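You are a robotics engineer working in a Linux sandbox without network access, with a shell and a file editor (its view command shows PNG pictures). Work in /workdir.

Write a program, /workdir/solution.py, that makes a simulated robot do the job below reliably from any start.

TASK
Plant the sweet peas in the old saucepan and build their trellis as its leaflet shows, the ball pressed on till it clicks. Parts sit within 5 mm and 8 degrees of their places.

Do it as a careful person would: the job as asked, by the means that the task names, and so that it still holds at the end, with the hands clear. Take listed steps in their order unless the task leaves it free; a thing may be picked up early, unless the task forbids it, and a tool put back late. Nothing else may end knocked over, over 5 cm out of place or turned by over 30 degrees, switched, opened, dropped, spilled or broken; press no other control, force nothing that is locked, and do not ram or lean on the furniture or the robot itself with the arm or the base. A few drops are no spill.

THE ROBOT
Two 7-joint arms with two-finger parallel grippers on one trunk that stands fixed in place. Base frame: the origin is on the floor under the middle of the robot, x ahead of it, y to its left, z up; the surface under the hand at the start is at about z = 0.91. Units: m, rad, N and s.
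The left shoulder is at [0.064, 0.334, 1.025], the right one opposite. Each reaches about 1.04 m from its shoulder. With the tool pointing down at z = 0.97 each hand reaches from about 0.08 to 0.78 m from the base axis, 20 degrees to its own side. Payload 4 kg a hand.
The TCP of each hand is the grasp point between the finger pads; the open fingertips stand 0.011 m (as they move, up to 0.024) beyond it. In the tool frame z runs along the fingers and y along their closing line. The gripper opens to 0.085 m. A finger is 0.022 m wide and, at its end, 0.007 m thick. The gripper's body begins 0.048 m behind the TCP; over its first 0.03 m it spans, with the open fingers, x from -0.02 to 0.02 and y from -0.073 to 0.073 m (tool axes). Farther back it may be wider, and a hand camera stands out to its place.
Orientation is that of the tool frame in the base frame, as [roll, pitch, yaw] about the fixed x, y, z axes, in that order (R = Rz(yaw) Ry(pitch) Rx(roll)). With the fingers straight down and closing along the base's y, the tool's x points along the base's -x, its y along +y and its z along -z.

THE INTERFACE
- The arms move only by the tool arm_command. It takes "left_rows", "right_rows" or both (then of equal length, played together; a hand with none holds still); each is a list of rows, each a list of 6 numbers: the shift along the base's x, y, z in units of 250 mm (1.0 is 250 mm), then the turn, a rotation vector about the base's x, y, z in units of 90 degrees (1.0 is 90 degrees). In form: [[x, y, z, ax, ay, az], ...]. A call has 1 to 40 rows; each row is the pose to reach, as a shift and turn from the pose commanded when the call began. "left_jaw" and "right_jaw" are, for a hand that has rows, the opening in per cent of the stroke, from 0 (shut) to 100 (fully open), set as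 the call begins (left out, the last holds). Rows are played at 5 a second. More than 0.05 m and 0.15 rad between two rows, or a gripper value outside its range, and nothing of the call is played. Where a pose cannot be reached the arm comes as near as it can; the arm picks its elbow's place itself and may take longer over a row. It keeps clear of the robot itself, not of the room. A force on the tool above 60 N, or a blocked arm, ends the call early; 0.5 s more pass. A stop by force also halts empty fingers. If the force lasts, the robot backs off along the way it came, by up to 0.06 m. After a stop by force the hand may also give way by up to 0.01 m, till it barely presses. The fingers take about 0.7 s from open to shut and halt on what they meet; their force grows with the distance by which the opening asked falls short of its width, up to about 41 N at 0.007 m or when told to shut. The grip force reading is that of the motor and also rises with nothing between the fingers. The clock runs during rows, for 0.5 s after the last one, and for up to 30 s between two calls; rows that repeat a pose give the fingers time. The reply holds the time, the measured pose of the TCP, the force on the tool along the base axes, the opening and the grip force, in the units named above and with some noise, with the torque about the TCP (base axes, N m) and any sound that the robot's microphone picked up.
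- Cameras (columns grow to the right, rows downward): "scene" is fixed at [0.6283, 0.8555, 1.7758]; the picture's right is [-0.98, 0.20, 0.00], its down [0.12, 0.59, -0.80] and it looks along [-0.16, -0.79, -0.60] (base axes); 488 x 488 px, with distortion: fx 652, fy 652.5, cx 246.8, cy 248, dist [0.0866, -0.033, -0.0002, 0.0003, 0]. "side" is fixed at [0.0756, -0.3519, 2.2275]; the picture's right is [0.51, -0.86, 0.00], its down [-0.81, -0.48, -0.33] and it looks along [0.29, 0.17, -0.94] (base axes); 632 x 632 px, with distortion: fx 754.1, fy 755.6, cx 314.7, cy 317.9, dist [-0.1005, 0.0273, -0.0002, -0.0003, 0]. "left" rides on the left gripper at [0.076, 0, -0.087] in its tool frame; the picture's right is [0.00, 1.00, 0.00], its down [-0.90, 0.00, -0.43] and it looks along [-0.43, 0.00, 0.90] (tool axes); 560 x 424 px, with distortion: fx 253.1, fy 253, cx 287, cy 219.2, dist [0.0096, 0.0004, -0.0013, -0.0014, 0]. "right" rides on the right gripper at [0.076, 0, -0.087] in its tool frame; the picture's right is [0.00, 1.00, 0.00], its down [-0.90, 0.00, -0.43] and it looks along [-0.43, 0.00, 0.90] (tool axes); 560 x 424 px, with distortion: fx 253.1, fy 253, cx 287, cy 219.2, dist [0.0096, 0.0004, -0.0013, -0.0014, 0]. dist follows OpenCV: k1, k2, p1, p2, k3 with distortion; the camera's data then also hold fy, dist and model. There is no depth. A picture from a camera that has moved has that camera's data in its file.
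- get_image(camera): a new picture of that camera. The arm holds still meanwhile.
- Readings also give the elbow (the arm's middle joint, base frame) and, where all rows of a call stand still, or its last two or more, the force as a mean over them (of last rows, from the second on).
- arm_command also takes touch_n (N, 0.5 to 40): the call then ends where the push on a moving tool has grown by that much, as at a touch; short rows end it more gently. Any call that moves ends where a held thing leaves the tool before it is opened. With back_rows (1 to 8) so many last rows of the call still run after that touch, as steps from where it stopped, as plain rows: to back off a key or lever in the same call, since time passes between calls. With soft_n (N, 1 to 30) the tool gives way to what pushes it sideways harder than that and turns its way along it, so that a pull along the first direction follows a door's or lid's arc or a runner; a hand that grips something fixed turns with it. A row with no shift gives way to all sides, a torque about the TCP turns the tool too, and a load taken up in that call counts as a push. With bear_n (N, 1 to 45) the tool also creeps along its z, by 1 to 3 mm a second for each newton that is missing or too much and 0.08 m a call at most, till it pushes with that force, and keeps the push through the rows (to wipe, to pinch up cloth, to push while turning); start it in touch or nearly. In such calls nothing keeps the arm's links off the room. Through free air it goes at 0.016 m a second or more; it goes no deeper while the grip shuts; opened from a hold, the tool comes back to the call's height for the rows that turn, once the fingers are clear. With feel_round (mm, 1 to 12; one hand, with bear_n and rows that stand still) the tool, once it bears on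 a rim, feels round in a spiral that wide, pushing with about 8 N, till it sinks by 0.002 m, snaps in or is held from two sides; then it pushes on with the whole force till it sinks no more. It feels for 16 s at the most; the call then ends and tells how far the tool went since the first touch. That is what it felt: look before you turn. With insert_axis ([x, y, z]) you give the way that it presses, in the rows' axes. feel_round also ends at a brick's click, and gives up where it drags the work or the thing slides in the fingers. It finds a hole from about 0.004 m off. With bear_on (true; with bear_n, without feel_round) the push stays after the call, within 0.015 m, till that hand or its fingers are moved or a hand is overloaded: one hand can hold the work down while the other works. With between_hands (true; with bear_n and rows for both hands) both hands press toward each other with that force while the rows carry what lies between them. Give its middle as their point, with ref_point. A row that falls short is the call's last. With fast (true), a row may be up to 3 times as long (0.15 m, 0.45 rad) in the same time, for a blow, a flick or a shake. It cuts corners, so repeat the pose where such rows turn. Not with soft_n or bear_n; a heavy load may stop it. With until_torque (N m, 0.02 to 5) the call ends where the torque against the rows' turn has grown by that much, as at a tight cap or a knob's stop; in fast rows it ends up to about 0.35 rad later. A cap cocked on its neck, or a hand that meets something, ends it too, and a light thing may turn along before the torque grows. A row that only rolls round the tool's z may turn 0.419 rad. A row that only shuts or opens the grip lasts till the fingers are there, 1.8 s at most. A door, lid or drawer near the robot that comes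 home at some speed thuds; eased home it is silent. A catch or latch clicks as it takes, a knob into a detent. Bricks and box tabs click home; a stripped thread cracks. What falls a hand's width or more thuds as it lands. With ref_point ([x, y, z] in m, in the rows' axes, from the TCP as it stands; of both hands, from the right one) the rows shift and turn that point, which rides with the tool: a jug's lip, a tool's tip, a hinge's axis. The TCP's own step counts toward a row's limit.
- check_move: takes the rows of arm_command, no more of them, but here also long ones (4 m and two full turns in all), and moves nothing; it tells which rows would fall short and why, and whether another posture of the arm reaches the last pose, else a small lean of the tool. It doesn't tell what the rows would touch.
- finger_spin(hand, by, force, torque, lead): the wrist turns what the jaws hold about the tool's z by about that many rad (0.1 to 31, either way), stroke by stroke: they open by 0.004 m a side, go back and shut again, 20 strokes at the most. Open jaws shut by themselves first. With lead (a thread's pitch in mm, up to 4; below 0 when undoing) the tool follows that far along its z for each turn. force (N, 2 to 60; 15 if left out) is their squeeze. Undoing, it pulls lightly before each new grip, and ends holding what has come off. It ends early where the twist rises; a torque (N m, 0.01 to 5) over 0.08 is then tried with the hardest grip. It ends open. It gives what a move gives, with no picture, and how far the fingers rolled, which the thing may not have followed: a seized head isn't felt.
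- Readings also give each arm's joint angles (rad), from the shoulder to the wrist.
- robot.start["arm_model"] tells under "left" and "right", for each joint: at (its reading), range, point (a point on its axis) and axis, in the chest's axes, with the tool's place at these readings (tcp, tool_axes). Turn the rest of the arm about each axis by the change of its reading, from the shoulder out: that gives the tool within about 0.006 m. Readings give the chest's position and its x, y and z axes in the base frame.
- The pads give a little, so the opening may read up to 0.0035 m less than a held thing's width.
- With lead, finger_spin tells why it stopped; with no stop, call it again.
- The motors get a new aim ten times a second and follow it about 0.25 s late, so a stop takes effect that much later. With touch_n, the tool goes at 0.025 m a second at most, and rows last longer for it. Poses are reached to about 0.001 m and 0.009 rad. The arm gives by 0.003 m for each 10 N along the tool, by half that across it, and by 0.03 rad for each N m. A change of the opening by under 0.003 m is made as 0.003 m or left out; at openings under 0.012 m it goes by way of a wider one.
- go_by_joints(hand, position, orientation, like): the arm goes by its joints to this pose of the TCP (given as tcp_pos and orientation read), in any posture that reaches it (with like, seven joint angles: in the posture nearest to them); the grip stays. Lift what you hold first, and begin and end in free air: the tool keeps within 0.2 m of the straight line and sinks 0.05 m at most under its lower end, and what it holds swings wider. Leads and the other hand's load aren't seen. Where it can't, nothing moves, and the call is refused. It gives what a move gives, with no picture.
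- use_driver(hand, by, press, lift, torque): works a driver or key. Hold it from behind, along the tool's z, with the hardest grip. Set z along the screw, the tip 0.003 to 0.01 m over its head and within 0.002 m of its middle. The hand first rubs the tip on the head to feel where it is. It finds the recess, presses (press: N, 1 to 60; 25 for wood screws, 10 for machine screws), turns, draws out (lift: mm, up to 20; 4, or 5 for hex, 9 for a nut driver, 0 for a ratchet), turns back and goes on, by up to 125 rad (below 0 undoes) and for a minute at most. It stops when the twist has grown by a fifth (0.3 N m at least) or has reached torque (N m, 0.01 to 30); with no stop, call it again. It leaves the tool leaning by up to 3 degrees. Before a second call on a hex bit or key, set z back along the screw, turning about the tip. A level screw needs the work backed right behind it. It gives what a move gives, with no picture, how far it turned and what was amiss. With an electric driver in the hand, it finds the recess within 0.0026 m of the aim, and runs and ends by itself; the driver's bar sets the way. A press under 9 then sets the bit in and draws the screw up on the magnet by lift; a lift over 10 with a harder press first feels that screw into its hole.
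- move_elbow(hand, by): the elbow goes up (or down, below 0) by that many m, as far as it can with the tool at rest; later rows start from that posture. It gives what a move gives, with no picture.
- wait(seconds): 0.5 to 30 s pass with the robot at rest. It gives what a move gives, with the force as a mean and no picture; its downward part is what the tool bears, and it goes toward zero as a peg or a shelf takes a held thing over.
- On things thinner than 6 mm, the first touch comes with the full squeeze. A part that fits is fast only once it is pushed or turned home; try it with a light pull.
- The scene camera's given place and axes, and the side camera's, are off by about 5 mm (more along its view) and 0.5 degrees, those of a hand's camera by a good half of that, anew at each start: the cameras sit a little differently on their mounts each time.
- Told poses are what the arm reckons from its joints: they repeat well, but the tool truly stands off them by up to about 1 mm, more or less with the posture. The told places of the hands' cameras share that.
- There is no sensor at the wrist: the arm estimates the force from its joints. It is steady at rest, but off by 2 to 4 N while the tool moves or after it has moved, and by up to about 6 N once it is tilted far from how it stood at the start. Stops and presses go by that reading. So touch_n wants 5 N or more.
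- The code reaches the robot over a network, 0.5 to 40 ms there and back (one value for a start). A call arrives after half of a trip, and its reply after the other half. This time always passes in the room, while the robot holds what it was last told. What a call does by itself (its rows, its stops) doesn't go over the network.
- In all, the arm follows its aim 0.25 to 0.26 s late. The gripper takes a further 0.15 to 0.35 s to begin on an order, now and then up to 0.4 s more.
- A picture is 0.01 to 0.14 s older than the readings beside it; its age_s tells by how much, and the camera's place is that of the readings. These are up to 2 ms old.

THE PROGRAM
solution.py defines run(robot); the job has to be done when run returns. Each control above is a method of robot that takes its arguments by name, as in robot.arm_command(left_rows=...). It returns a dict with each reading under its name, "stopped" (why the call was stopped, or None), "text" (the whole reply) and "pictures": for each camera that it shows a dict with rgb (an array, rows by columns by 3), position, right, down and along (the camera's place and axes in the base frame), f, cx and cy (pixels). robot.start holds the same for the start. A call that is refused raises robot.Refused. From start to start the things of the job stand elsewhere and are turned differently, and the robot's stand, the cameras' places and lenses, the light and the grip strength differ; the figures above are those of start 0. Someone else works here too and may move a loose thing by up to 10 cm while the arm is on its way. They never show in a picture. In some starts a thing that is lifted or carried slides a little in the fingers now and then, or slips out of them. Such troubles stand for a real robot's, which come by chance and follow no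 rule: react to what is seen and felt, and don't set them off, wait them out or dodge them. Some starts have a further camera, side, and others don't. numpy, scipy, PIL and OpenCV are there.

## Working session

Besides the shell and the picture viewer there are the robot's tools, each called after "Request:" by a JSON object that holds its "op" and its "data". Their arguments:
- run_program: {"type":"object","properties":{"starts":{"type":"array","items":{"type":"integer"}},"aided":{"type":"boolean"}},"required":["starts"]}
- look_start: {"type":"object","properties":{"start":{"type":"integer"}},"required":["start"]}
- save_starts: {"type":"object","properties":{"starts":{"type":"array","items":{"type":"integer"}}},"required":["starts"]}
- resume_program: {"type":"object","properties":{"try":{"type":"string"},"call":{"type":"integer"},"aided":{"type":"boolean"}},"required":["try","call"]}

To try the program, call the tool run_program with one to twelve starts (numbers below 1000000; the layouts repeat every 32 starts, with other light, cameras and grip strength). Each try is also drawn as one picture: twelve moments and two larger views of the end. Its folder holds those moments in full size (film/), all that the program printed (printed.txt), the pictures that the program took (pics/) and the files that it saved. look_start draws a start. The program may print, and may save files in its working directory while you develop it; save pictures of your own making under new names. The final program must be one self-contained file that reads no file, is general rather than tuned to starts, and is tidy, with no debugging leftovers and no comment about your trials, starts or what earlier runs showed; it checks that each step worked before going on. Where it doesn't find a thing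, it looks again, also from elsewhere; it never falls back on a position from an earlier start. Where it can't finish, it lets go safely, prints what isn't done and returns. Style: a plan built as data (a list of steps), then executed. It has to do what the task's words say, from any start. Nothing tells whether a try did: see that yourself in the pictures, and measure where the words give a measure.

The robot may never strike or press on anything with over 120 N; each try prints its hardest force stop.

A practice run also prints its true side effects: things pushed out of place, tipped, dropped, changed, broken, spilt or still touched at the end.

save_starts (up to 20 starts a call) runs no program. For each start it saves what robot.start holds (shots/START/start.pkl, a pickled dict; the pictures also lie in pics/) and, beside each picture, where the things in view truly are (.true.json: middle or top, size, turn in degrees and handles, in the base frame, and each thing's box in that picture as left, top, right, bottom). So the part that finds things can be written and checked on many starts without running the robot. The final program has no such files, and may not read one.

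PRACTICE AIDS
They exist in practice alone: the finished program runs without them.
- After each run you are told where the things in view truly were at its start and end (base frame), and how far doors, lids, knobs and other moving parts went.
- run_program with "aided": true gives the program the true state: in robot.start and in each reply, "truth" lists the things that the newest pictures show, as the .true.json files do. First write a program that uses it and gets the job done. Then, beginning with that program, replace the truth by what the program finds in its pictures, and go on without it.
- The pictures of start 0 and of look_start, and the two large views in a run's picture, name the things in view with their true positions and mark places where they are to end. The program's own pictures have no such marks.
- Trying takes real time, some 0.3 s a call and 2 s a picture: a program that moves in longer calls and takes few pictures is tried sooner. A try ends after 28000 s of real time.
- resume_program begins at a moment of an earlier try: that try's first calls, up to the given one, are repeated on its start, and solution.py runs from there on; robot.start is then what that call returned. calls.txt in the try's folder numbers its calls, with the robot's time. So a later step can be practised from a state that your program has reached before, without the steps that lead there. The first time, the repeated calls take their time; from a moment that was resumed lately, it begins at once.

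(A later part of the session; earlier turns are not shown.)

View /workdir/runs/028_start38/film.png

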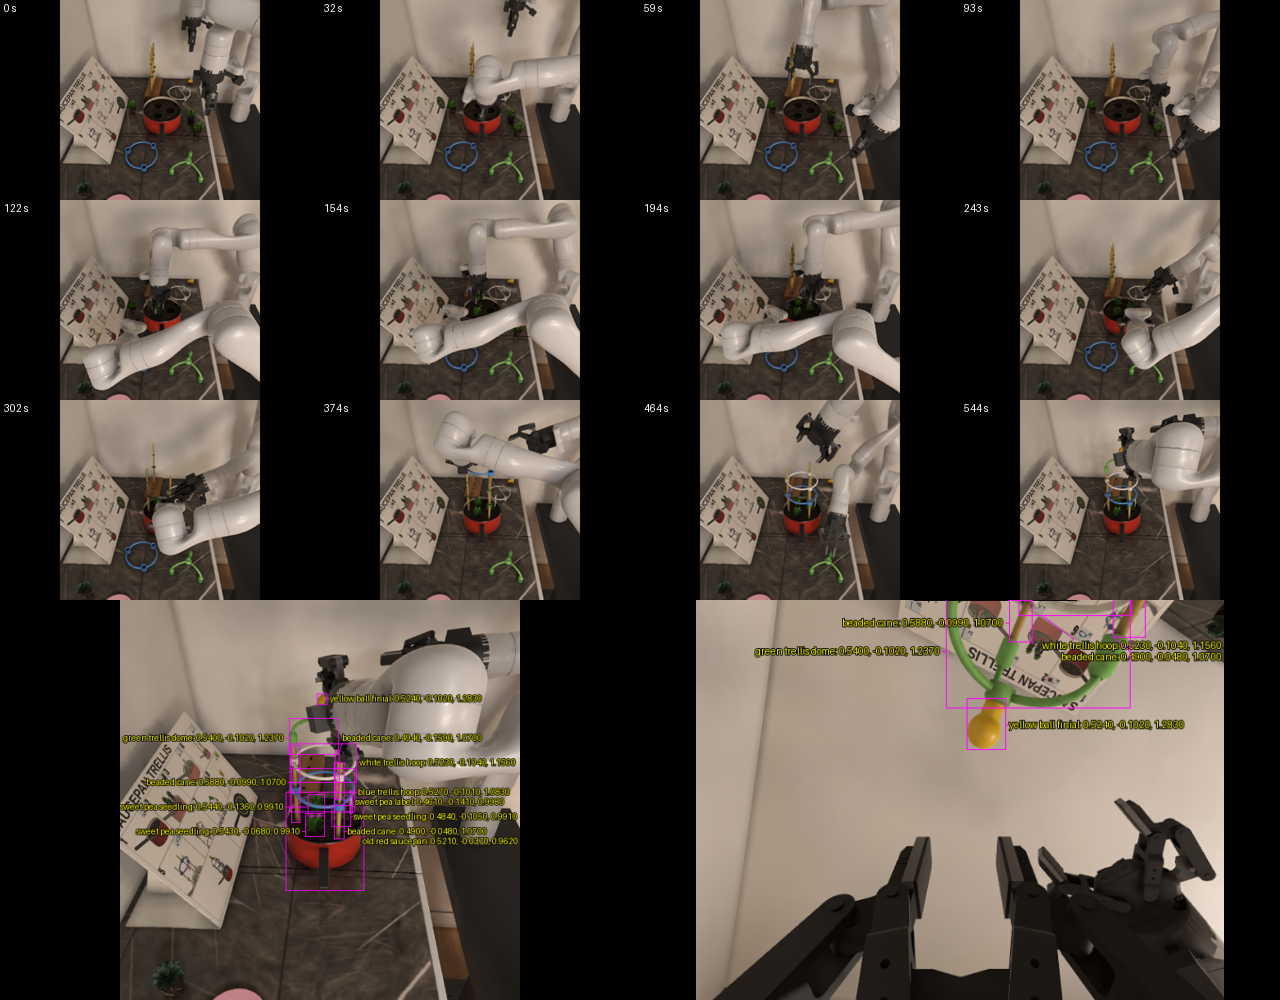

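```bash
cd /workdir; cat src/a_geometry.py src/b_shapes.py src/c_vision.py
```

```text
"""Plant the sweet peas in the saucepan and build their trellis, as the leaflet shows.

The hand cameras find each part by fitting its outline. A small planner picks the
hand, the grip and the arm's posture. One hand carries the part while both cameras
line it up with its place. Lengths are in m, poses are 4 x 4 matrices.
"""
import re
import warnings
from dataclasses import dataclass, field
from functools import partial
from itertools import product

import cv2
import numpy as np
from scipy.spatial import ConvexHull, cKDTree
from scipy.spatial.distance import cdist
from scipy.spatial.transform import Rotation

HANDS = ("left", "right")
SIDES = {"left": 1, "right": -1}
X, Y, Z = np.eye(3)
TABLE = 0.91


class Trouble(Exception):
    """Something did not go as planned; the step may be tried again."""


class NoRoom(Trouble):
    """There is no place or no way for an arm."""


class Moved(Trouble):
    """Something is not where it was, so the way has to be planned anew."""


class Slipped(Trouble):
    """The held part has left the fingers."""


# ---------------------------------------------------------------- geometry

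def unit(v):
    return v / np.linalg.norm(v, axis=-1, keepdims=True)


def turns(axis, angles):
    """Rotation matrices about one axis, for one angle or many (rad)."""
    x, y, z = axis
    k = np.array([[0, -z, y], [z, 0, -x], [-y, x, 0.0]])
    a = np.asarray(angles)[..., None, None]
    return np.eye(3) + np.sin(a) * k + (1 - np.cos(a)) * (k @ k)


def pose(position=(0, 0, 0), rotation=np.eye(3)):
    result = np.eye(4)
    result[:3, :3], result[:3, 3] = rotation, position
    return result


def turn(axis, degrees):
    return pose(rotation=turns(axis, np.radians(degrees)))


def twist(six):
    """The pose of a shift and a rotation vector."""
    return pose(six[:3], Rotation.from_rotvec(six[3:]).as_matrix())


def inverse(frame):
    return np.linalg.inv(frame)


def place(frame, points):
    return np.asarray(points) @ frame[:3, :3].T + frame[:3, 3]


def difference(start, end):
    """The shift and the rotation vector from one pose to another, in base axes."""
    turned = Rotation.from_matrix(end[:3, :3] @ start[:3, :3].T)
    return np.r_[end[:3, 3] - start[:3, 3], turned.as_rotvec()]


def between(start, end, share):
    step = difference(start, end) * share
    return pose(start[:3, 3] + step[:3], twist(step)[:3, :3] @ start[:3, :3])


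def shifted(frame, offset):
    return pose(offset) @ frame


def polar(radius, degrees, height=0.0):
    a = np.radians(degrees)
    return np.array([radius * np.cos(a), radius * np.sin(a), height])


def heading(v):
    return np.degrees(np.arctan2(v[1], v[0]))


def angle(a, b):
    return np.degrees(np.arccos(np.clip(unit(a) @ unit(b), -1, 1)))


def pointing(azimuth, tilt, camera_above):
    """The tool turned to an azimuth and tilted that far from straight down."""
    return turn(Z, azimuth) @ turn(Y, 180 - tilt) @ turn(Z, 180 * camera_above)


# ---------------------------------------------------------------- shapes

def lathe(profile, foot=(0, 0, 0)):
    """Corners of an upright round body with this profile of (radius, height)."""
    return np.array([polar(r, a, z) for r, z in profile for a in range(0, 360, 12)]) + foot


def block(low, high):
    return np.array(list(product(*zip(low, high))), float)


def tube(path, radius):
    """Convex pieces of a round bar along a path."""
    path = np.array(path)
    tangents = unit(np.gradient(path, axis=0))
    side = unit(np.cross(tangents[0], tangents[len(path) // 2]))
    rings = [p + radius * turns(t, np.arange(16) * np.pi / 8) @ side for p, t in zip(path, tangents)]
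    return [np.vstack(pair) for pair in zip(rings, rings[1:])]


def thin_out(points, cell):
    return points[np.unique(np.floor(points / cell).astype(int), axis=0, return_index=True)[1]]


class Shape:
    """A rigid body as convex pieces, each (colour, corners); a colour of None is not looked for."""

    def __init__(self, pieces, rough=1.0):
        self.pieces = [piece for piece in pieces if piece[0]]
        self.rough = rough
        self.solids = [corners for _, corners in pieces]
        skins = [(colour, self.skin(corners), corners.mean(0)) for colour, corners in pieces]
        self.cloud = thin_out(np.vstack([skin for _, skin, _ in skins]), 0.0025)
        self.sparse = thin_out(self.cloud, 0.009)
        self.tree = cKDTree(self.cloud)
        self.low, self.high = self.cloud.min(0), self.cloud.max(0)
        self.middle = (self.low + self.high) / 2
        self.inner = {}
        for colour, skin, middle in skins:
            if colour:
                self.inner.setdefault(colour, []).append(middle + 0.7 * (skin - middle))

    @staticmethod
    def skin(corners):
        triangles = corners[ConvexHull(corners, qhull_options="QJ").simplices]
        areas = np.linalg.norm(np.cross(*(triangles[:, 1:] - triangles[:, :1]).transpose(1, 0, 2)), axis=1)
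        random = np.random.default_rng(0)
        chosen = random.choice(len(triangles), int(areas.sum() / 6e-6) + 8, p=areas / areas.sum())
        return np.einsum("nk,nkd->nd", random.dirichlet([1, 1, 1], len(chosen)), triangles[chosen])


def pieces_of(placed):
    """The coloured pieces of several (shape, pose)."""
    return [(colour, place(frame, corners)) for shape, frame in placed for colour, corners in shape.pieces]


CIRCLE = 0.0645            # radius on which the canes stand
CANE_ANGLES = (0, 120, 240)
SOIL = 0.075               # heights in the pan, above the table
RIM = 0.105
HOLE_DEPTH, SLOT_DEPTH, FERRULE_DEPTH, SOCKET_DEPTH = 0.035, 0.035, 0.06, 0.016
CANE_LENGTH = 0.29
LOW_BEAD, HIGH_BEAD = 0.148, 0.224
PEG_FOOT, PEG_TOP = 0.063, 0.076
BALL_RADIUS, BALL_NECK = 0.015, 0.0245
HOLES = [polar(0.040, a, SOIL) for a in (60, 300, 180)]
FERRULES = [polar(CIRCLE, a, SOIL) for a in CANE_ANGLES]
SLOT = np.array([-0.0638, -0.036, SOIL])
RACK_SLOTS = [pose((0, y, 0.005)) for y in (0.075, 0.025, -0.025, -0.075)]


def pan_wall():
    def stave(a):
        return np.array([polar(r, b, z) for r in (0.086, 0.0915) for b in (a, a + 15) for z in (SOIL, RIM)])
    return [(None, stave(a)) for a in range(0, 360, 15)]


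def hoop(colour, sleeve):
    ring = tube([polar(CIRCLE, a, 0.008) for a in range(0, 361, 10)], 0.0035)
    sleeves = [lathe([(sleeve, 0), (sleeve, 0.016)], polar(CIRCLE, a)) for a in CANE_ANGLES]
    return Shape([(colour, piece) for piece in ring + sleeves])


def dome_leg(a, along):
    """A point on a leg of the dome, from the socket (0) to the hub (90)."""
    return polar(CIRCLE * np.cos(np.radians(along)), a, 0.023 + 0.034 * np.sin(np.radians(along)))


def dome():
    pieces = [lathe([(0.012, 0.050), (0.012, PEG_FOOT)]),
              lathe([(0.004, PEG_FOOT), (0.004, PEG_TOP - 0.002), (0.0025, PEG_TOP)])]
    for a in CANE_ANGLES:
        pieces.append(lathe([(0.009, 0), (0.009, 0.021), (0.004, 0.025)], polar(CIRCLE, a)))
        pieces += tube([dome_leg(a, along) for along in range(0, 91, 10)], 0.0035)
    return Shape([("green", piece) for piece in pieces])


HANDLE = np.vstack([block((-0.011, 0.088, 0.068), (0.011, 0.089, 0.082)),
                    block((-0.011, 0.221, 0.090), (0.011, 0.223, 0.104))])
PAN = Shape([(None, lathe([(0.080, 0), (0.0915, 0.015), (0.0915, SOIL)])), (None, HANDLE)] + pan_wall())
SMALL_MARKS = Shape([("brass", lathe([(0.0086, -0.0002), (0.0086, 0)], p)) for p in FERRULES]
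                    + [("black", block((-0.0028, -0.0084, -0.0002), (0.0028, 0.0084, 0)) + SLOT)])
ALL_MARKS = Shape(SMALL_MARKS.pieces + [("black", lathe([(0.0183, -0.0002), (0.0183, 0)], p)) for p in HOLES])
RACK = Shape([("wood", block((-0.04, -0.1, 0), (0.04, 0.1, 0.04)))], rough=3.0)
SEEDLING = Shape([(None, lathe([(0.014, 0), (0.0165, 0.036)])),
                  ("green", lathe([(0.014, 0.040), (0.019, 0.048), (0.018, 0.067), (0.010, 0.080)]))], rough=5.0)
LABEL = Shape([("white", block((-0.0022, -0.008, 0), (0.0022, 0.008, 0.095)))])
CANE = Shape([("straw", lathe([(0.002, 0), (0.005, 0.008), (0.005, LOW_BEAD - 0.005)])),
              ("straw", lathe([(0.00375, LOW_BEAD), (0.00375, CANE_LENGTH - 0.008), (0.0012, CANE_LENGTH)])),
              ("green", lathe([(0.005, LOW_BEAD - 0.006), (0.011, LOW_BEAD - 0.002), (0.011, LOW_BEAD)])),
              ("green", lathe([(0.004, HIGH_BEAD - 0.007), (0.0066, HIGH_BEAD - 0.003), (0.004, HIGH_BEAD)]))])
BLUE_HOOP = hoop("blue", 0.0122)
WHITE_HOOP = hoop("white", 0.0095)
DOME = dome()
BALL = Shape([("yellow", lathe([(BALL_RADIUS * np.cos(a), BALL_NECK + BALL_RADIUS * np.sin(a))
                                for a in np.radians(np.arange(-84, 85, 12))])),
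              ("yellow", lathe([(0.009, 0), (0.009, 0.015)]))])


# ---------------------------------------------------------------- seeing

# colour: (hue, half width of the hues, least saturation)
HUES = {"red": (4, 10, 0.35), "wood": (28, 7, 0.33), "straw": (44, 10, 0.27), "brass": (46, 8, 0.32),
        "yellow": (48, 12, 0.42), "green": (108, 30, 0.24), "blue": (217, 20, 0.26)}


def ramp(value, middle, width):
    return np.clip((value - middle) / width + 0.5, 0, 1)


def sample(image, uv, outside=0):
    uv = np.asarray(uv, np.float32)
    return cv2.remap(image, uv[..., 0], uv[..., 1], cv2.INTER_LINEAR, borderValue=outside)


def camera_pose(picture):
    axes = np.array([picture["right"], picture["down"], picture["along"]], float).T
    return pose(picture["position"], Rotation.from_matrix(axes).as_matrix())


class View:
    """One picture, with its camera's pose and the part of it that the robot does not cover."""

    def __init__(self, picture, hand, correction, spheres):
        self.hand = hand
        self.told = camera_pose(picture)
        self.frame = self.told @ correction
        self.focal = np.array([picture["f"], picture.get("fy", picture["f"])])
        self.centre = np.array([picture["cx"], picture["cy"]])
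        self.dist = np.asarray(picture.get("dist", np.zeros(5)), float)
        image = cv2.GaussianBlur(np.asarray(picture["rgb"], np.float32), (0, 0), 0.7)
        usable = image[(image.min(2) > 25) & (image.max(2) < 245)]
        self.image = image / np.median(usable / usable.mean(1, keepdims=True), 0)
        self.hsv = cv2.cvtColor(self.image / 255, cv2.COLOR_RGB2HSV)
        self.maps = {}
        self.free = self.uncovered(spheres)
        self.depth = np.full(self.free.shape, 9.0, np.float32)

    def rays(self, uv):
        """Directions of these pixels in the base frame."""
        lens = np.array([[self.focal[0], 0, self.centre[0]], [0, self.focal[1], self.centre[1]], [0, 0, 1]])
        flat = cv2.undistortPoints(np.reshape(uv, (-1, 1, 2)).astype(float), lens, self.dist)[:, 0]
        return unit(np.c_[flat, np.ones(len(flat))]) @ self.frame[:3, :3].T

    def uncovered(self, spheres):
        height, width = self.image.shape[:2]
        grid = np.stack(np.meshgrid(np.arange(1.5, width, 4), np.arange(1.5, height, 4)), -1)
        towards = spheres[:, :3] - self.frame[:3, 3]
        distance, radius = np.linalg.norm(towards, axis=1), spheres[:, 3] + 0.001
        apart = distance > radius + 0.005
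        limit = np.sqrt(distance[apart] ** 2 - radius[apart] ** 2)
        hidden = (self.rays(grid).astype(np.float32) @ towards[apart].T.astype(np.float32) > limit).any(1)
        free = cv2.resize(np.float32(~hidden).reshape(grid.shape[:2]), (width, height))
        return cv2.erode(np.float32(free > 0.5), np.ones((7, 7)), borderValue=0)

    def project(self, points, frame=None):
        local = place(inverse(self.frame if frame is None else frame), points)
        depth = local[..., 2]
        x, y = np.clip(local[..., :2] / np.maximum(depth, 0.01)[..., None], -2, 2).T
        k1, k2, p1, p2, k3 = self.dist
        r2 = x * x + y * y
        scale = 1 + r2 * (k1 + r2 * (k2 + r2 * k3))
        bent = np.array([x * scale + 2 * p1 * x * y + p2 * (r2 + 2 * x * x),
                         y * scale + p1 * (r2 + 2 * y * y) + 2 * p2 * x * y]).T
        return np.where(depth[..., None] > 0.01, bent * self.focal + self.centre, -999.0), depth

    def colour(self, name):
        """How much each pixel looks like this colour; white and black count relative to their neighbours."""
        if name not in self.maps:
            hue, saturation, value = self.hsv.transpose(2, 0, 1)
            if name == "white":
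                result = np.log(self.image.min(2) + 12) / 1.1
            elif name == "black":
                result = -np.log(self.image.mean(2) + 6) / 0.9
            else:
                middle, width, least = HUES[name]
                off = np.abs((hue - middle + 180) % 360 - 180)
                result = ramp(width, off, 0.7 * width) * ramp(saturation, least, 0.2) * ramp(value, 0.06, 0.05)
            self.maps[name] = result.astype(np.float32)
        return self.maps[name]

    def heed(self, things):
        """Note how far off these things are at each pixel, for they hide what lies behind them."""
        height, width = np.array(self.free.shape) // 3 + 1
        nearest = np.full((height, width), 9.0, np.float32)
        for thing in things:
            uv, depth = self.project(place(thing.frame, thing.shape.cloud))
            u, v = np.floor(uv / 3).astype(int).T
            inside = (u >= 0) & (u < width) & (v >= 0) & (v < height)
            np.minimum.at(nearest, (v[inside], u[inside]), depth[inside])
        self.depth = cv2.resize(cv2.erode(nearest, np.ones((3, 3))), None, fx=3, fy=3, interpolation=cv2.INTER_NEAREST)

    def shows(self, uv, depth):
        return sample(self.free, uv) * (sample(self.depth, uv) > np.asarray(depth) - 0.012)


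def outline(shape, frame, view, camera):
    """Points on a shape's outline in a view (in the shape's frame), their outward normals and colours."""
    covered = np.zeros(view.free.shape, np.uint8)
    points, normals, colours = [np.zeros((0, 3))], [np.zeros((0, 2))], []
    for colour, corners in shape.pieces:
        uv, depth = view.project(place(frame, corners), camera)
        if depth.min() < 0.02:
            continue
        hull = cv2.convexHull(uv.astype(np.float32), returnPoints=False)[:, 0]
        after = np.roll(hull, -1)
        sides = uv[after] - uv[hull]
        lengths = np.linalg.norm(sides, axis=1) + 1e-9
        marks = np.arange(1.0, lengths.sum(), 2.0)
        side = np.searchsorted(np.cumsum(lengths), marks)
        share = ((np.cumsum(lengths)[side] - marks) / lengths[side])[:, None]
        points.append(corners[hull[side]] * share + corners[after[side]] * (1 - share))
        normals.append(sides[side, ::-1] * (1, -1) / lengths[side, None])
        colours += [colour] * len(side)
        cv2.fillConvexPoly(covered, np.round(uv[hull] * 16).astype(np.int32), 255, shift=4)
    points, normals, colours = np.vstack(points), np.vstack(normals), np.array(colours)
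    if len(points):
        uv, depth = view.project(place(frame, points), camera)
        keep = (sample(covered, [uv + 2.2 * normals])[0] < 40) & (view.shows([uv], [depth])[0] > 0.9)
        points, normals, colours = points[keep], normals[keep], colours[keep]
    return points, normals, colours


def edges(view, uv, normals, colours, reach):
    """How far along each normal (pixels) the colour really ends, and how clearly."""
    offsets = np.arange(-reach - 2.5, reach + 2.6, 0.5)
    lines = uv[:, None] + offsets[:, None] * normals[:, None]
    likeness = np.zeros(lines.shape[:2], np.float32)
    for name in set(colours):
        likeness[colours == name] = sample(view.colour(name), lines[colours == name])
    inside = (likeness[:, :-10] + likeness[:, 2:-8]) / 2
    beyond = (likeness[:, 10:] + likeness[:, 8:-2]) / 2
    free = sample(view.free, lines)
    step = np.clip(inside - beyond, 0, 1) * np.minimum(free[:, :-10], free[:, 10:])
    pixels = sample(view.image, lines)
    slope = np.linalg.norm(pixels[:, 4:] - pixels[:, :-4], axis=2)
    before, at, behind = slope[:, 2:-4], slope[:, 3:-3], slope[:, 4:-2]
    peak = (at >= before) & (at > behind)
    score = step * peak * np.sqrt(at) * np.exp(-0.5 * (offsets[5:-5] / reach) ** 2)
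    best = np.arange(len(uv)), score.argmax(1)
    bend = np.minimum(before[best] + behind[best] - 2 * at[best], -1e-6)
    found = offsets[5:-5][best[1]] + 0.25 * (before[best] - behind[best]) / bend
    return found, np.where(score[best] > 0, ramp(step[best], 0.25, 0.3), 0)


@dataclass
class Guess:
    """Where a shape is thought to be, how sure that is (shift and turn in a pivot's axes), and how well it fits."""
    shape: Shape
    frame: np.ndarray
    doubt: tuple
    pivot: np.ndarray = None
    match: list = field(default_factory=list)
    count: list = field(default_factory=list)

    @property
    def quality(self):
        """The best share of the outline that one view confirms."""
        return max([m / max(c, 30) for m, c in zip(self.match, self.count)], default=0.0)

    @property
    def share(self):
        """The share of the outline that all views together confirm."""
        return sum(self.match) / (sum(self.count) + 20)


POSTURE_DOUBT = (0.0006, 0.0006, 0.0006, 0.002, 0.002, 0.002)
MOUNT_DOUBT = (0.004, 0.004, 0.004, 0.008, 0.008, 0.008)
COARSE, FINE = (10, 6, 4, 2.5, 2.5), (4, 4, 2.5)       # how far off (pixels) an edge is looked for, round by round


def fit(guesses, views, reaches=COARSE, calibrate=False):
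    """Move the guesses till their outlines lie on the pictures' edges. Returns the cameras' mount corrections."""
    first_view, first_mount = 6 * len(guesses), 6 * (len(guesses) + len(views))
    first_blur = first_mount + 6 * len(HANDS)
    doubt = np.concatenate([g.doubt for g in guesses] + [POSTURE_DOUBT] * len(views)
                           + [np.multiply(MOUNT_DOUBT, 1 if calibrate else 1e-3)] * len(HANDS)
                           + [[0.3] * (len(guesses) * len(views))])
    state = np.zeros(len(doubt))
    starts = [g.frame for g in guesses]
    pivots = [pose(g.frame[:3, 3]) if g.pivot is None else g.pivot for g in guesses]

    def camera(j):
        mount = first_mount + 6 * HANDS.index(views[j].hand)
        own = first_view + 6 * j
        return views[j].frame @ twist(state[mount:mount + 6] + state[own:own + 6]), own, mount

    for reach in reaches:
        marks = []
        for (i, guess), (j, view) in product(enumerate(guesses), enumerate(views)):
            points, normals, colours = outline(guess.shape, guess.frame, view, camera(j)[0])
            if len(points):
                uv = view.project(place(guess.frame, points), camera(j)[0])[0]
                found, clear = edges(view, uv, normals, colours, reach * guess.shape.rough ** 0.7 // 0.5 * 0.5)
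                marks.append((i, j, points, normals, (uv * normals).sum(1) + found, clear))
        for _ in range(4):
            normal, gradient = np.diag(doubt ** -2.0), -state / doubt ** 2
            for guess in guesses:
                guess.match, guess.count = [0.0] * len(views), [0] * len(views)
            for i, j, points, normals, wanted, clear in marks:
                guess, (frame, own, mount) = guesses[i], camera(j)
                blur = first_blur + i * len(views) + j
                world = place(guess.frame, points)
                local = place(inverse(frame), world)
                miss = wanted - (views[j].project(world, frame)[0] * normals).sum(1) - state[blur]
                pull = normals * views[j].focal / local[:, 2:]
                pull = np.c_[pull, -(pull * local[:, :2]).sum(1) / local[:, 2]]
                pivot = pivots[i] @ pose(state[6 * i:6 * i + 3])
                at_pivot = pull @ frame[:3, :3].T @ pivot[:3, :3]
                rows = np.zeros((len(points), len(state)))
                rows[:, 6 * i:6 * i + 6] = np.c_[at_pivot, np.cross(place(inverse(pivot), world), at_pivot)]
                rows[:, own:own + 6] = rows[:, mount:mount + 6] = -np.c_[pull, np.cross(local, pull)]
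                rows[:, blur] = 1
                spread = 0.22 * reach * guess.shape.rough
                weight = clear / (1 + (miss / spread) ** 2) ** 2 / (spread + 0.3) ** 2 / guess.shape.rough
                normal += rows.T @ (rows * weight[:, None])
                gradient += rows.T @ (weight * miss)
                guess.match[j] = float((clear * (np.abs(miss) < 1.2 * guess.shape.rough)).sum())
                guess.count[j] = len(points)
            state += np.linalg.solve(normal, gradient)
            for i, guess in enumerate(guesses):
                guess.frame = pivots[i] @ twist(state[6 * i:6 * i + 6]) @ inverse(pivots[i]) @ starts[i]
    return {hand: twist(state[first_mount + 6 * k:first_mount + 6 * k + 6]) for k, hand in enumerate(HANDS)}


def probes(shape, frame):
    """Points in a resting shape and just beside it, as (colour, point, weight)."""
    random = np.random.default_rng(1)
    cloud = place(frame, shape.cloud)
    around = cloud[random.integers(len(cloud), size=1500)] + [polar(0.009, a) for a in random.uniform(0, 360, 1500)]
    around = around[cKDTree(cloud[:, :2]).query(around[:, :2])[0] > 0.006]
    result = []
    for colour, pieces in shape.inner.items():
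        inner = thin_out(place(frame, np.vstack(pieces)), 0.002)
        outer = around[cKDTree(inner).query(around)[0] < 0.017]
        for points, sign in ((inner, 1), (outer, -1)):
            points = points[random.permutation(len(points))[:70]]
            result += [(colour, point, sign / len(points) / len(shape.inner)) for point in points]
    return result


def search(shape, rests, yaws, views, area, number=4):
    """The likeliest poses of a shape that rests in one of these ways, as (score, pose), the best first."""
    cell, layer = 0.003, 0.008
    (x0, x1), (y0, y1) = area
    xs, ys = np.arange(x0, x1, cell), np.arange(y0, y1, cell)
    reach = int(max(np.linalg.norm(place(rest, shape.sparse)[:, :2], axis=1).max() for rest in rests) / cell) + 8
    grid = np.stack(np.meshgrid(x0 + cell * np.arange(-reach, len(xs) + reach),
                                y0 + cell * np.arange(-reach, len(ys) + reach), indexing="ij"), -1)
    layers = {}

    def seen_at(colour, level):
        if (colour, level) not in layers:
            total, weight = 0, 0
            for view in views:
                uv, depth = view.project(np.dstack([grid, np.full(grid.shape[:2], level * layer)]))
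                likeness = view.colour(colour)
                if colour not in HUES:
                    likeness = np.clip(1.5 * (likeness - cv2.GaussianBlur(likeness, (0, 0), 12)), 0, 0.8)
                free = view.shows(uv, depth)
                total, weight = total + free * sample(likeness, uv), weight + free
            layers[colour, level] = total / np.maximum(weight + 0.3, 1)
        return layers[colour, level]

    best, choice = np.full((len(xs), len(ys)), -1.0), np.zeros((len(xs), len(ys)), int)
    frames = []
    for rest in rests:
        marks = probes(shape, rest)
        for yaw in yaws:
            score = np.zeros(best.shape, np.float32)
            points = place(turn(Z, yaw), [point for _, point, _ in marks])
            for (colour, _, weight), (x, y, z) in zip(marks, points):
                i, j = reach + round(x / cell), reach + round(y / cell)
                score += weight * seen_at(colour, round(z / layer))[i:i + len(xs), j:j + len(ys)]
            choice[score > best] = len(frames)
            best = np.maximum(best, score)
            frames.append(turn(Z, yaw) @ rest)
    found = []
    for _ in range(number):
        i, j = np.unravel_index(best.argmax(), best.shape)
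        found.append((float(best[i, j]), shifted(frames[choice[i, j]], (xs[i], ys[j], 0))))
        best[max(i - 11, 0):i + 12, max(j - 11, 0):j + 12] = -1
    return found


def search_fingers(shape, pads, frame, views, number=3):
    """The likeliest poses of a shape that may have slid or turned between two pads (y is their closing line)."""
    steps = np.arange(-0.024, 0.025, 0.003)
    slides = np.array(list(product(steps, [0], steps))) @ pads[:3, :3].T
    turned = [pads @ turn(Y, degrees) @ inverse(pads) @ frame for degrees in range(-90, 91, 3)]
    scores, seen = np.zeros((2, len(turned), len(slides)))
    for (k, candidate), view in product(enumerate(turned), views):
        points, normals, colours = (values[::4] for values in outline(shape, candidate, view, view.frame))
        for name in set(colours):
            uv = view.project(place(candidate, points[colours == name]) + slides[:, None])[0]
            inner, outer = uv - 3 * normals[colours == name], uv + 3 * normals[colours == name]
            free = sample(view.free, inner) * sample(view.free, outer)
            scores[k] += (free * np.clip(sample(view.colour(name), inner) - sample(view.colour(name), outer), 0, 0.7)).sum(1)
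            seen[k] += free.sum(1)
    scores, found = scores / (seen + 15), []
    for _ in range(number):
        k, best = np.unravel_index(scores.argmax(), scores.shape)
        found.append(shifted(turned[k], slides[best]))
        scores[max(k - 2, 0):k + 3, np.linalg.norm(slides - slides[best], axis=1) < 0.005] = -1
    return found
```

```bash
cd /workdir; cat src/d_arm.py src/e_room.py src/g_plan.py
```

```text
# ---------------------------------------------------------------- the robot's body

def fingertip(width):
    """How far the fingertips stand beyond the TCP at this opening."""
    return np.sqrt(0.0571 ** 2 - (width / 2 - 0.0049) ** 2) - 0.0325


def hand_spheres(width):
    """The gripper as spheres in the tool frame: x, y, z, radius, and the room that each should keep."""
    tip, half = fingertip(width), width / 2
    knuckle = (0.057 + 0.005 * min(width / 0.03, 1), -0.062 - 0.3 * width)
    bars = [((0, 0, -0.137), (0, 0, -0.26), 0.041), ((0, 0, -0.103), (0, 0, -0.117), 0.024),
            ((0, -0.024, -0.084), (0, 0.024, -0.084), 0.021), ((0, -0.008, -0.066), (0, 0.008, -0.066), 0.02),
            ((0.04, 0, -0.12), (0.081, 0, -0.099), 0.008)]
    bars += [(polar(0.026, a, -0.112), polar(0.026, a + 45, -0.112), 0.014) for a in range(0, 360, 45)]
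    for side in (-1, 1):
        bars += [((x, side * (half + 0.0035), tip - 0.0035), (x, side * (half + 0.0035), tip - 0.034), 0.0036)
                 for x in (-0.0075, 0, 0.0075)]
        for x in (-0.006, 0.006):
            elbow = (x, side * (half + 0.024), tip - 0.051)
            bars += [((x, side * (half + 0.008), tip - 0.012), (x, side * (half + 0.008), tip - 0.045), 0.0062),
                     ((x, side * (half + 0.012), tip - 0.048), elbow, 0.008),
                     (elbow, (x, side * knuckle[0], knuckle[1]), 0.0085),
                     ((2.1 * x, side * (half + 0.008), tip - 0.046), (2.1 * x, side * 0.013, -0.075), 0.007)]
        bars += [((0.081, side * 0.006, -0.099), (0.081, side * 0.006, -0.099), 0.018),
                 ((-0.045, side * 0.007, -0.094), (-0.045, side * 0.007, -0.11), 0.015),
                 ((0.064, side * 0.032, -0.154), (0.064, 0, -0.154), 0.019)]
    spheres = []
    for a, b, radius in bars:
        count = 1 + int(np.ceil(np.linalg.norm(np.subtract(a, b)) / (1.2 * radius)))
        spheres += [(*p, radius, 0.4 * radius - 0.0014 if radius < 0.015 else 0.005)
                    for p in np.linspace(a, b, count)]
    return np.array(spheres)


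class Arm:
    """Kinematics of one arm, for many postures at a time."""
    # spheres between two joints: the joints, the share of the way, the radius and the room to keep
    LINKS = [(1, 3, k / 8, 0.056, 0.003 * k) for k in range(2, 8)] + [(3, 5, 0, 0.072, 0.025)] \
        + [(3, 5, k / 7, 0.052, 0.025 - 0.0025 * k) for k in range(1, 7)] + [(3, 5, 1, 0.062, 0.007)]

    def __init__(self, start, hand):
        model = start["arm_model"][hand]
        chest = pose(start["chest position"], np.array(start["chest axes"]).T)
        self.zero = np.array(model["at"])
        self.low, self.high = np.array(model["range"]).T
        self.points = place(chest, model["point"])
        self.axes = unit(np.array(model["axis"]) @ chest[:3, :3].T)
        self.tool = chest @ pose(model["tcp"], Rotation.from_matrix(np.array(model["tool_axes"]).T).as_matrix())
        (tool,), (joints,), (axes,) = self.forward(np.zeros((1, 7)))
        self.signs = np.sign(axes.sum(1))
        self.upright = tool[:3, :3]
        self.shoulder = np.r_[joints[0, :2], joints[1, 2]]
        self.lengths = np.diff([joints[1, 2], joints[3, 2], joints[5, 2], tool[2, 3]])

    def forward(self, q):
        """Tool poses, joint places and joint axes."""
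        frames = np.tile(np.eye(4), (len(q), 1, 1))
        joints, axes = np.empty((len(q), 7, 3)), np.empty((len(q), 7, 3))
        for i in range(7):
            rotation = frames[:, :3, :3]
            joints[:, i] = rotation @ self.points[i] + frames[:, :3, 3]
            axes[:, i] = rotation @ self.axes[i]
            frames[:, :3, :3] = rotation @ turns(self.axes[i], q[:, i] - self.zero[i])
            frames[:, :3, 3] = joints[:, i] - frames[:, :3, :3] @ self.points[i]
        return frames @ self.tool, joints, axes

    def follow(self, q, goal, rounds=3):
        """The nearest postures that put the tool at a pose close by, and which of them get there."""
        for k in range(rounds + 1):
            tools, joints, axes = self.forward(q)
            d = goal[:3, :3] @ tools[:, :3, :3].transpose(0, 2, 1)
            miss = np.c_[goal[:3, 3] - tools[:, :3, 3], (d - d.transpose(0, 2, 1))[:, [2, 0, 1], [1, 2, 0]] / 2]
            if k == rounds:
                return q, np.abs(miss).max(1) < 0.002
            jacobian = np.concatenate([np.cross(axes, tools[:, None, :3, 3] - joints), axes], 2)
            square = jacobian.transpose(0, 2, 1) @ jacobian + 1e-5 * np.eye(6)
            q = q + (jacobian @ np.linalg.solve(square, miss[..., None]))[..., 0]

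    def postures(self, goal):
        """Postures with the elbow up that reach a pose."""
        upper, fore, hand = self.lengths
        reach = goal[:3, 3] - hand * goal[:3, 2] - self.shoulder
        distance = np.linalg.norm(reach)
        if not 0.24 < distance < upper + fore - 0.004:
            return np.zeros((0, 7))
        along = reach / distance
        up = unit(Z - along * along[2])
        part = (distance ** 2 + upper ** 2 - fore ** 2) / (2 * distance)
        swivel = turns(along, np.radians(np.arange(-72, 73, 9))) @ up
        elbow = part * along + np.sqrt(upper ** 2 - part ** 2) * swivel
        found = []
        for s2, s6 in product((1, -1), repeat=2):
            q1, q2 = np.arctan2(s2 * elbow[:, 1], s2 * elbow[:, 0]), s2 * np.arccos(elbow[:, 2] / upper)
            frames = turns(Z, q1) @ turns(Y, q2)
            forearm = np.einsum("nji,nj->ni", frames, unit(reach - elbow))
            q3, q4 = np.arctan2(forearm[:, 1], forearm[:, 0]), np.arccos(forearm[:, 2])
            m = (frames @ turns(Z, q3) @ turns(Y, q4)).transpose(0, 2, 1) @ goal[:3, :3] @ self.upright.T
            found.append(np.c_[q1, q2, q3, q4, np.arctan2(s6 * m[:, 1, 2], s6 * m[:, 0, 2]),
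                               s6 * np.arccos(np.clip(m[:, 2, 2], -1, 1)),
                               np.arctan2(s6 * m[:, 2, 1], -s6 * m[:, 2, 0])] * self.signs)
        q, reached = self.follow(np.vstack(found), goal, 4)
        return q[reached & (self.slack(q) > 0.05)]

    def slack(self, q):
        """How far (rad) the postures are from a joint's end, or from a stretched elbow."""
        return np.minimum(np.minimum(q - self.low, self.high - q).min(-1), q[..., 3] - 0.3)

    def link_spheres(self, joints):
        """Upper arm and forearm as spheres, like hand_spheres but in the base frame."""
        a, b, share, radius, room = (np.array(column) for column in zip(*self.LINKS))
        centres = joints[:, a] + share[:, None] * (joints[:, b] - joints[:, a])
        return np.dstack([centres, np.broadcast_to(np.c_[radius, room], (len(joints), len(a), 2))])

    def spheres(self, q, at_tool):
        tools, joints, _ = self.forward(q)
        return np.concatenate([self.link_spheres(joints), carry(tools, at_tool)], 1)


def carry(tools, spheres):
    """Spheres of the tool frame at each of these tool poses."""
    result = np.tile(spheres, (len(tools), 1, 1))
    result[..., :3] = spheres[:, :3] @ tools[:, :3, :3].transpose(0, 2, 1) + tools[:, None, :3, 3]
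    return result



# ---------------------------------------------------------------- the room

FAR = 0.04                 # gaps wider than this count as this
TABLE_DEPTH = 0.415        # from the table's front edge to the leaflet
LEEWAYS = (0.0, 0.002, 0.004)
MAST = [(0, 0, z, 0.05, 0.02) for z in np.arange(0.8, 1.9, 0.06)]


class Room:
    """What the arms have to keep off: the table, the wall, the leaflet's stand and the things."""

    def __init__(self):
        self.things = []
        self.floor = TABLE + CANE_LENGTH + 0.02
        self.wall, self.back = -0.5, 0.62
        self.leeway = 0.0          # how much of the room to keep is given up where a part stands in a tight spot

    def measure(self, views):
        """Find where the dark table ends at the wall on the right and at the leaflet ahead."""
        def border(points):
            bright = seen = 0
            for view in views:
                uv = view.project(points)[0]
                free = sample(view.free, uv)
                bright, seen = bright + free * sample(view.colour("white"), uv), seen + free
            profile = np.array([np.median(b[s > 0.5] / s[s > 0.5]) if s.max() > 0.5 else np.nan
                                for b, s in zip(bright, seen)])
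            windows = np.lib.stride_tricks.sliding_window_view(profile, 32)
            rise = np.nan_to_num(np.median(windows[:, 16:], 1) - windows[:, :16].mean(1))
            if rise.max() < 0.3:
                raise Trouble("the table's edges are not in sight")
            first = np.argmax(rise > 0.9 * rise.max())
            window = np.nan_to_num(profile[first:first + 32], nan=np.nanmax(profile))
            steps = [window[k:k + 3].mean() - window[k - 3:k].mean() for k in range(12, 26)]
            return points[first + 11 + np.argmax(steps):, 0][:2].mean(0)

        ys, xs = np.meshgrid(np.arange(-0.35, -0.8, -0.002), np.arange(0.32, 0.6, 0.01), indexing="ij")
        self.wall = border(np.dstack([xs, ys, np.full(xs.shape, TABLE)]))[1]
        xs, ys = np.meshgrid(np.arange(0.5, 0.85, 0.002), np.arange(-0.25, 0.03, 0.01), indexing="ij")
        self.back = border(np.dstack([xs, ys, np.full(xs.shape, TABLE)]))[0] - 0.004

    def gaps(self, spheres, ignore=()):
        """The room to spare for each sphere of each set."""
        centres, need = spheres[..., :3], spheres[..., 3] + spheres[..., 4] - self.leeway
        x, y, z = np.moveaxis(centres, -1, 0)
        leaflet = np.maximum((self.back + 0.55 * (z - TABLE) - x) * 0.87, self.wall + 0.22 - y)
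        table = np.maximum(z - self.floor, 0.19 - x)
        gaps = np.minimum(np.minimum.reduce([table, leaflet, y - self.wall, self.back + 0.2 - x]) - need, FAR)
        low, high = (centres - need[..., None]).min((0, 1)), (centres + need[..., None]).max((0, 1))
        for thing in self.things:
            if thing in ignore or thing.frame is None:
                continue
            corners = place(thing.frame, block(thing.shape.low, thing.shape.high))
            first, last = corners.min(0) - FAR, corners.max(0) + FAR
            if (first < high).all() and (last > low).all():
                near = (z < last[2] + need) & (y > first[1] - need) & (y < last[1] + need) \
                    & (x > first[0] - need) & (x < last[0] + need)
                if near.any():
                    distance = thing.shape.tree.query(place(inverse(thing.frame), centres[near]),
                                                      distance_upper_bound=FAR + need[near].max())[0]
                    gaps[near] = np.minimum(gaps[near], distance - need[near])
        return gaps

    def gap(self, spheres, ignore=()):
        return self.gaps(spheres, ignore).min(-1)

    def in_sight(self, eye, points, spheres, ignore=()):
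        """Which points nothing hides from an eye: neither a thing nor these spheres."""
        length = np.linalg.norm(eye - points, axis=1)
        along = np.minimum(np.arange(0.016, 0.3, 0.005), length[:, None])
        rays = points[:, None] + along[..., None] * unit(eye - points)[:, None]
        clear = self.gap(np.dstack([rays, np.full((*along.shape, 2), (0.003, 0))]), ignore) > 0
        offsets = spheres[:, :3] - points[:, None]
        nearest = np.clip(np.einsum("nmk,nk->nm", offsets, unit(eye - points)), 0, length[:, None])
        passing = np.linalg.norm(offsets - nearest[..., None] * unit(eye - points)[:, None], axis=2)
        return clear & (passing > spheres[:, 3] + 0.002).all(1)


def apart(spheres, others):
    """The least room to spare between each set of spheres and some other spheres."""
    others = np.asarray(others)
    distance = cdist(spheres[..., :3].reshape(-1, 3), others[:, :3]) - others[:, 3] - others[:, 4]
    return (distance.min(1).reshape(spheres.shape[:-1]) - spheres[..., 3] - spheres[..., 4]).min(-1)


# ---------------------------------------------------------------- the plan

@dataclass
class Grip:
    """A way to hold a part: the tool's pose in the part's frame, the opening, and how little it is liked."""
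    tool: np.ndarray
    width: float
    cost: float


def pinch(point, width, depth, cost, azimuth, tilt, camera_above, roll=0):
    """The grip whose fingertips reach that deep beyond a point of the part."""
    tool = pose(point) @ pointing(azimuth, tilt, camera_above) @ turn(Z, roll)
    return Grip(tool @ pose((0, 0, depth - fingertip(width))), width, cost)


def hoop_grips(sleeve):
    """By a sleeve, or else by the ring between two sleeves; the fingers close along a radius."""
    grips = [pinch(polar(CIRCLE, 0, 0.0125), sleeve, 0.003, abs(tilt - 50) / 20 + 0.3 * (not above), way, tilt, above)
             for way, tilt, above in product((90, -90), (30, 40, 50, 60, 68), (0, 1))]
    return grips + [pinch(polar(CIRCLE, a, 0.004 + 0.009 * np.sin(np.radians(tilt))), 0.007, 0, 1.0, a + way, tilt, above)
                    for a, way, tilt, above in product((30, 60, 90), (90, -90), (0, 20, 40), (0, 1))]


def standing(height=0.0):
    return pose((0, 0, TABLE + height))


def lying(height, middle, tilt=90):
    return standing(height) @ turn(Y, tilt) @ pose((0, 0, -middle))


@dataclass(eq=False)
class Thing:
    name: str
    shape: Shape
    period: int            # degrees after which it is the same again; 0 if it is round
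    rests: list            # how it is laid out, then how else it can come to rest
    grips: list = ()
    looks: Shape = None    # what the cameras look for, if not its shape
    frame: np.ndarray = None
    slot: np.ndarray = None    # its pose in the rack's frame, while it stands there
    placed: bool = False
    failures: list = field(default_factory=list)    # the hands that found no way to it

    def __post_init__(self):
        self.looks = self.looks or self.shape

    def alike(self, spacing=15):
        """The turns about its axis that leave it the same."""
        return [turn(Z, a) for a in range(0, 360, self.period or spacing)]


@dataclass
class Step:
    """Put one of the parts at its seat in the pan's frame; it meets its mates at the height of entry above that."""
    name: str
    parts: list
    mates: list
    seat: np.ndarray
    entry: float
    drop: float = -0.002   # the fingers let go that far above the seat; below 0, they feel for it
    snaps: bool = False
    watch_from: int = 40   # the elevation of the second camera (degrees)

    def entry_pose(self, pan):
        """Where the part has to be as it meets its mates."""
        nominal = pan.frame @ shifted(self.seat, self.entry * Z)
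        if len(self.mates) == 3:
            tips = np.array([place(cane.frame, CANE_LENGTH * Z) for cane in self.mates])
            spokes = place(inverse(nominal), tips) - place(inverse(nominal), tips.mean(0))
            yaw = np.mean([(heading(spoke) + 60) % 120 - 60 for spoke in spokes])
            return pose(tips.mean(0), nominal[:3, :3]) @ turn(Z, yaw)
        return nominal if self.mates[0] is pan else self.mates[0].frame @ pose(PEG_TOP * Z)


@dataclass
class Target:
    """Poses in which a part may arrive, how deep it sinks from there, and how high above them it is brought."""
    entries: list
    depth: float
    hover: float


def make_plan():
    """The things on the table, and the leaflet's steps."""
    seedling_grips = [pinch((0, 0, 0.05), 0.038, 0.012, 0, 0, 0, False)] \
        + [pinch((0, 0, 0.052), 0.038, 0.007, tilt / 15, 0, tilt, above) for tilt, above in product((25, 50), (0, 1))]
    label_grips = [pinch((0, 0, 0.083), 0.016, 0.003, abs(tilt - 45) / 40 + abs(askew) / 15 + above + way / 60,
                         way + askew, tilt, above) for way, askew, tilt, above
                   in product((0, 180), range(0, -35, -5), range(32, 69, 6), (0, 1))]
    cane_grips = [pinch((0, 0, 0.183), 0.008, depth, abs(tilt - 55) / 20 + 0.5 * above + (depth < 0.01), 0, tilt, above)
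                  for depth, tilt, above in product((0.011, 0.004), (45, 60, 75), (0, 1))]
    dome_grips = [pinch(dome_leg(0, 55), 0.007, 0.01, abs(tilt - 45) / 20, 180, tilt, above)
                  for tilt, above in product((30, 45, 60), (0, 1))]
    ball_grips = [pinch((0, 0, BALL_NECK), 0.03, depth, abs(tilt - 60) / 30 + abs(roll) / 30 + (depth < 0.008), 0, tilt, above, roll)
                  for depth, tilt, above, roll in product((0.008, 0.004), (45, 60, 75, 88), (0, 1), (0, -25, 25))]
    ball_grips += [pinch((0, 0, BALL_NECK), 0.03, 0.008, 3, 0, 90, 0, 0)] + [pinch((0, 0, 0.02), 0.0395, 0.008, 3, 0, 90, 0, roll) for roll in (-90, 90)]

    pan = Thing("saucepan", PAN, 360, [standing()], looks=ALL_MARKS)
    rack = Thing("rack", RACK, 180, [standing()])
    seedlings = [Thing(f"seedling {n}", SEEDLING, 0, [standing(), lying(0.0165, 0.036, 88)], seedling_grips)
                 for n in (1, 2, 3)]
    label = Thing("label", LABEL, 360, [standing(0.005), lying(0.0022, 0.047)], label_grips)
    canes = [Thing(f"cane {n}", CANE, 0, [standing(0.005), lying(0.011, LOW_BEAD, 87)], cane_grips) for n in (1, 2, 3)]
    blue = Thing("blue hoop", BLUE_HOOP, 120, [standing()], hoop_grips(0.0244))
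    white = Thing("white hoop", WHITE_HOOP, 120, [standing()], hoop_grips(0.0186))
    top = Thing("dome", DOME, 120, [standing()], dome_grips)
    ball = Thing("ball", BALL, 0, [lying(BALL_RADIUS, BALL_NECK), standing()], ball_grips)

    feet = SOIL - FERRULE_DEPTH
    dome_seat = feet + CANE_LENGTH - SOCKET_DEPTH
    steps = [*(Step(f"plant seedling {n}", seedlings, [pan], pose(hole - HOLE_DEPTH * Z), HOLE_DEPTH, drop=0.002)
               for n, hole in enumerate(HOLES, 1)),
             Step("stand the label in its slot", [label], [pan], pose(SLOT - SLOT_DEPTH * Z), SLOT_DEPTH),
             *(Step(f"stand cane {n} in its ferrule", canes, [pan], pose(ferrule - FERRULE_DEPTH * Z), FERRULE_DEPTH)
               for n, ferrule in enumerate(FERRULES, 1)),
             Step("slide on the blue hoop", [blue], canes, pose((feet + LOW_BEAD) * Z), CANE_LENGTH - LOW_BEAD, watch_from=20),
             Step("slide on the white hoop", [white], canes, pose((feet + HIGH_BEAD) * Z), CANE_LENGTH - HIGH_BEAD, watch_from=50),
             Step("set the dome on the canes", [top], canes, pose(dome_seat * Z), SOCKET_DEPTH, watch_from=20),
             Step("press on the ball", [ball], [top], pose((dome_seat + PEG_FOOT) * Z), PEG_TOP - PEG_FOOT, snaps=True, watch_from=20)]
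    return [pan, rack, *canes, label, blue, white, top, ball, *seedlings], steps
```

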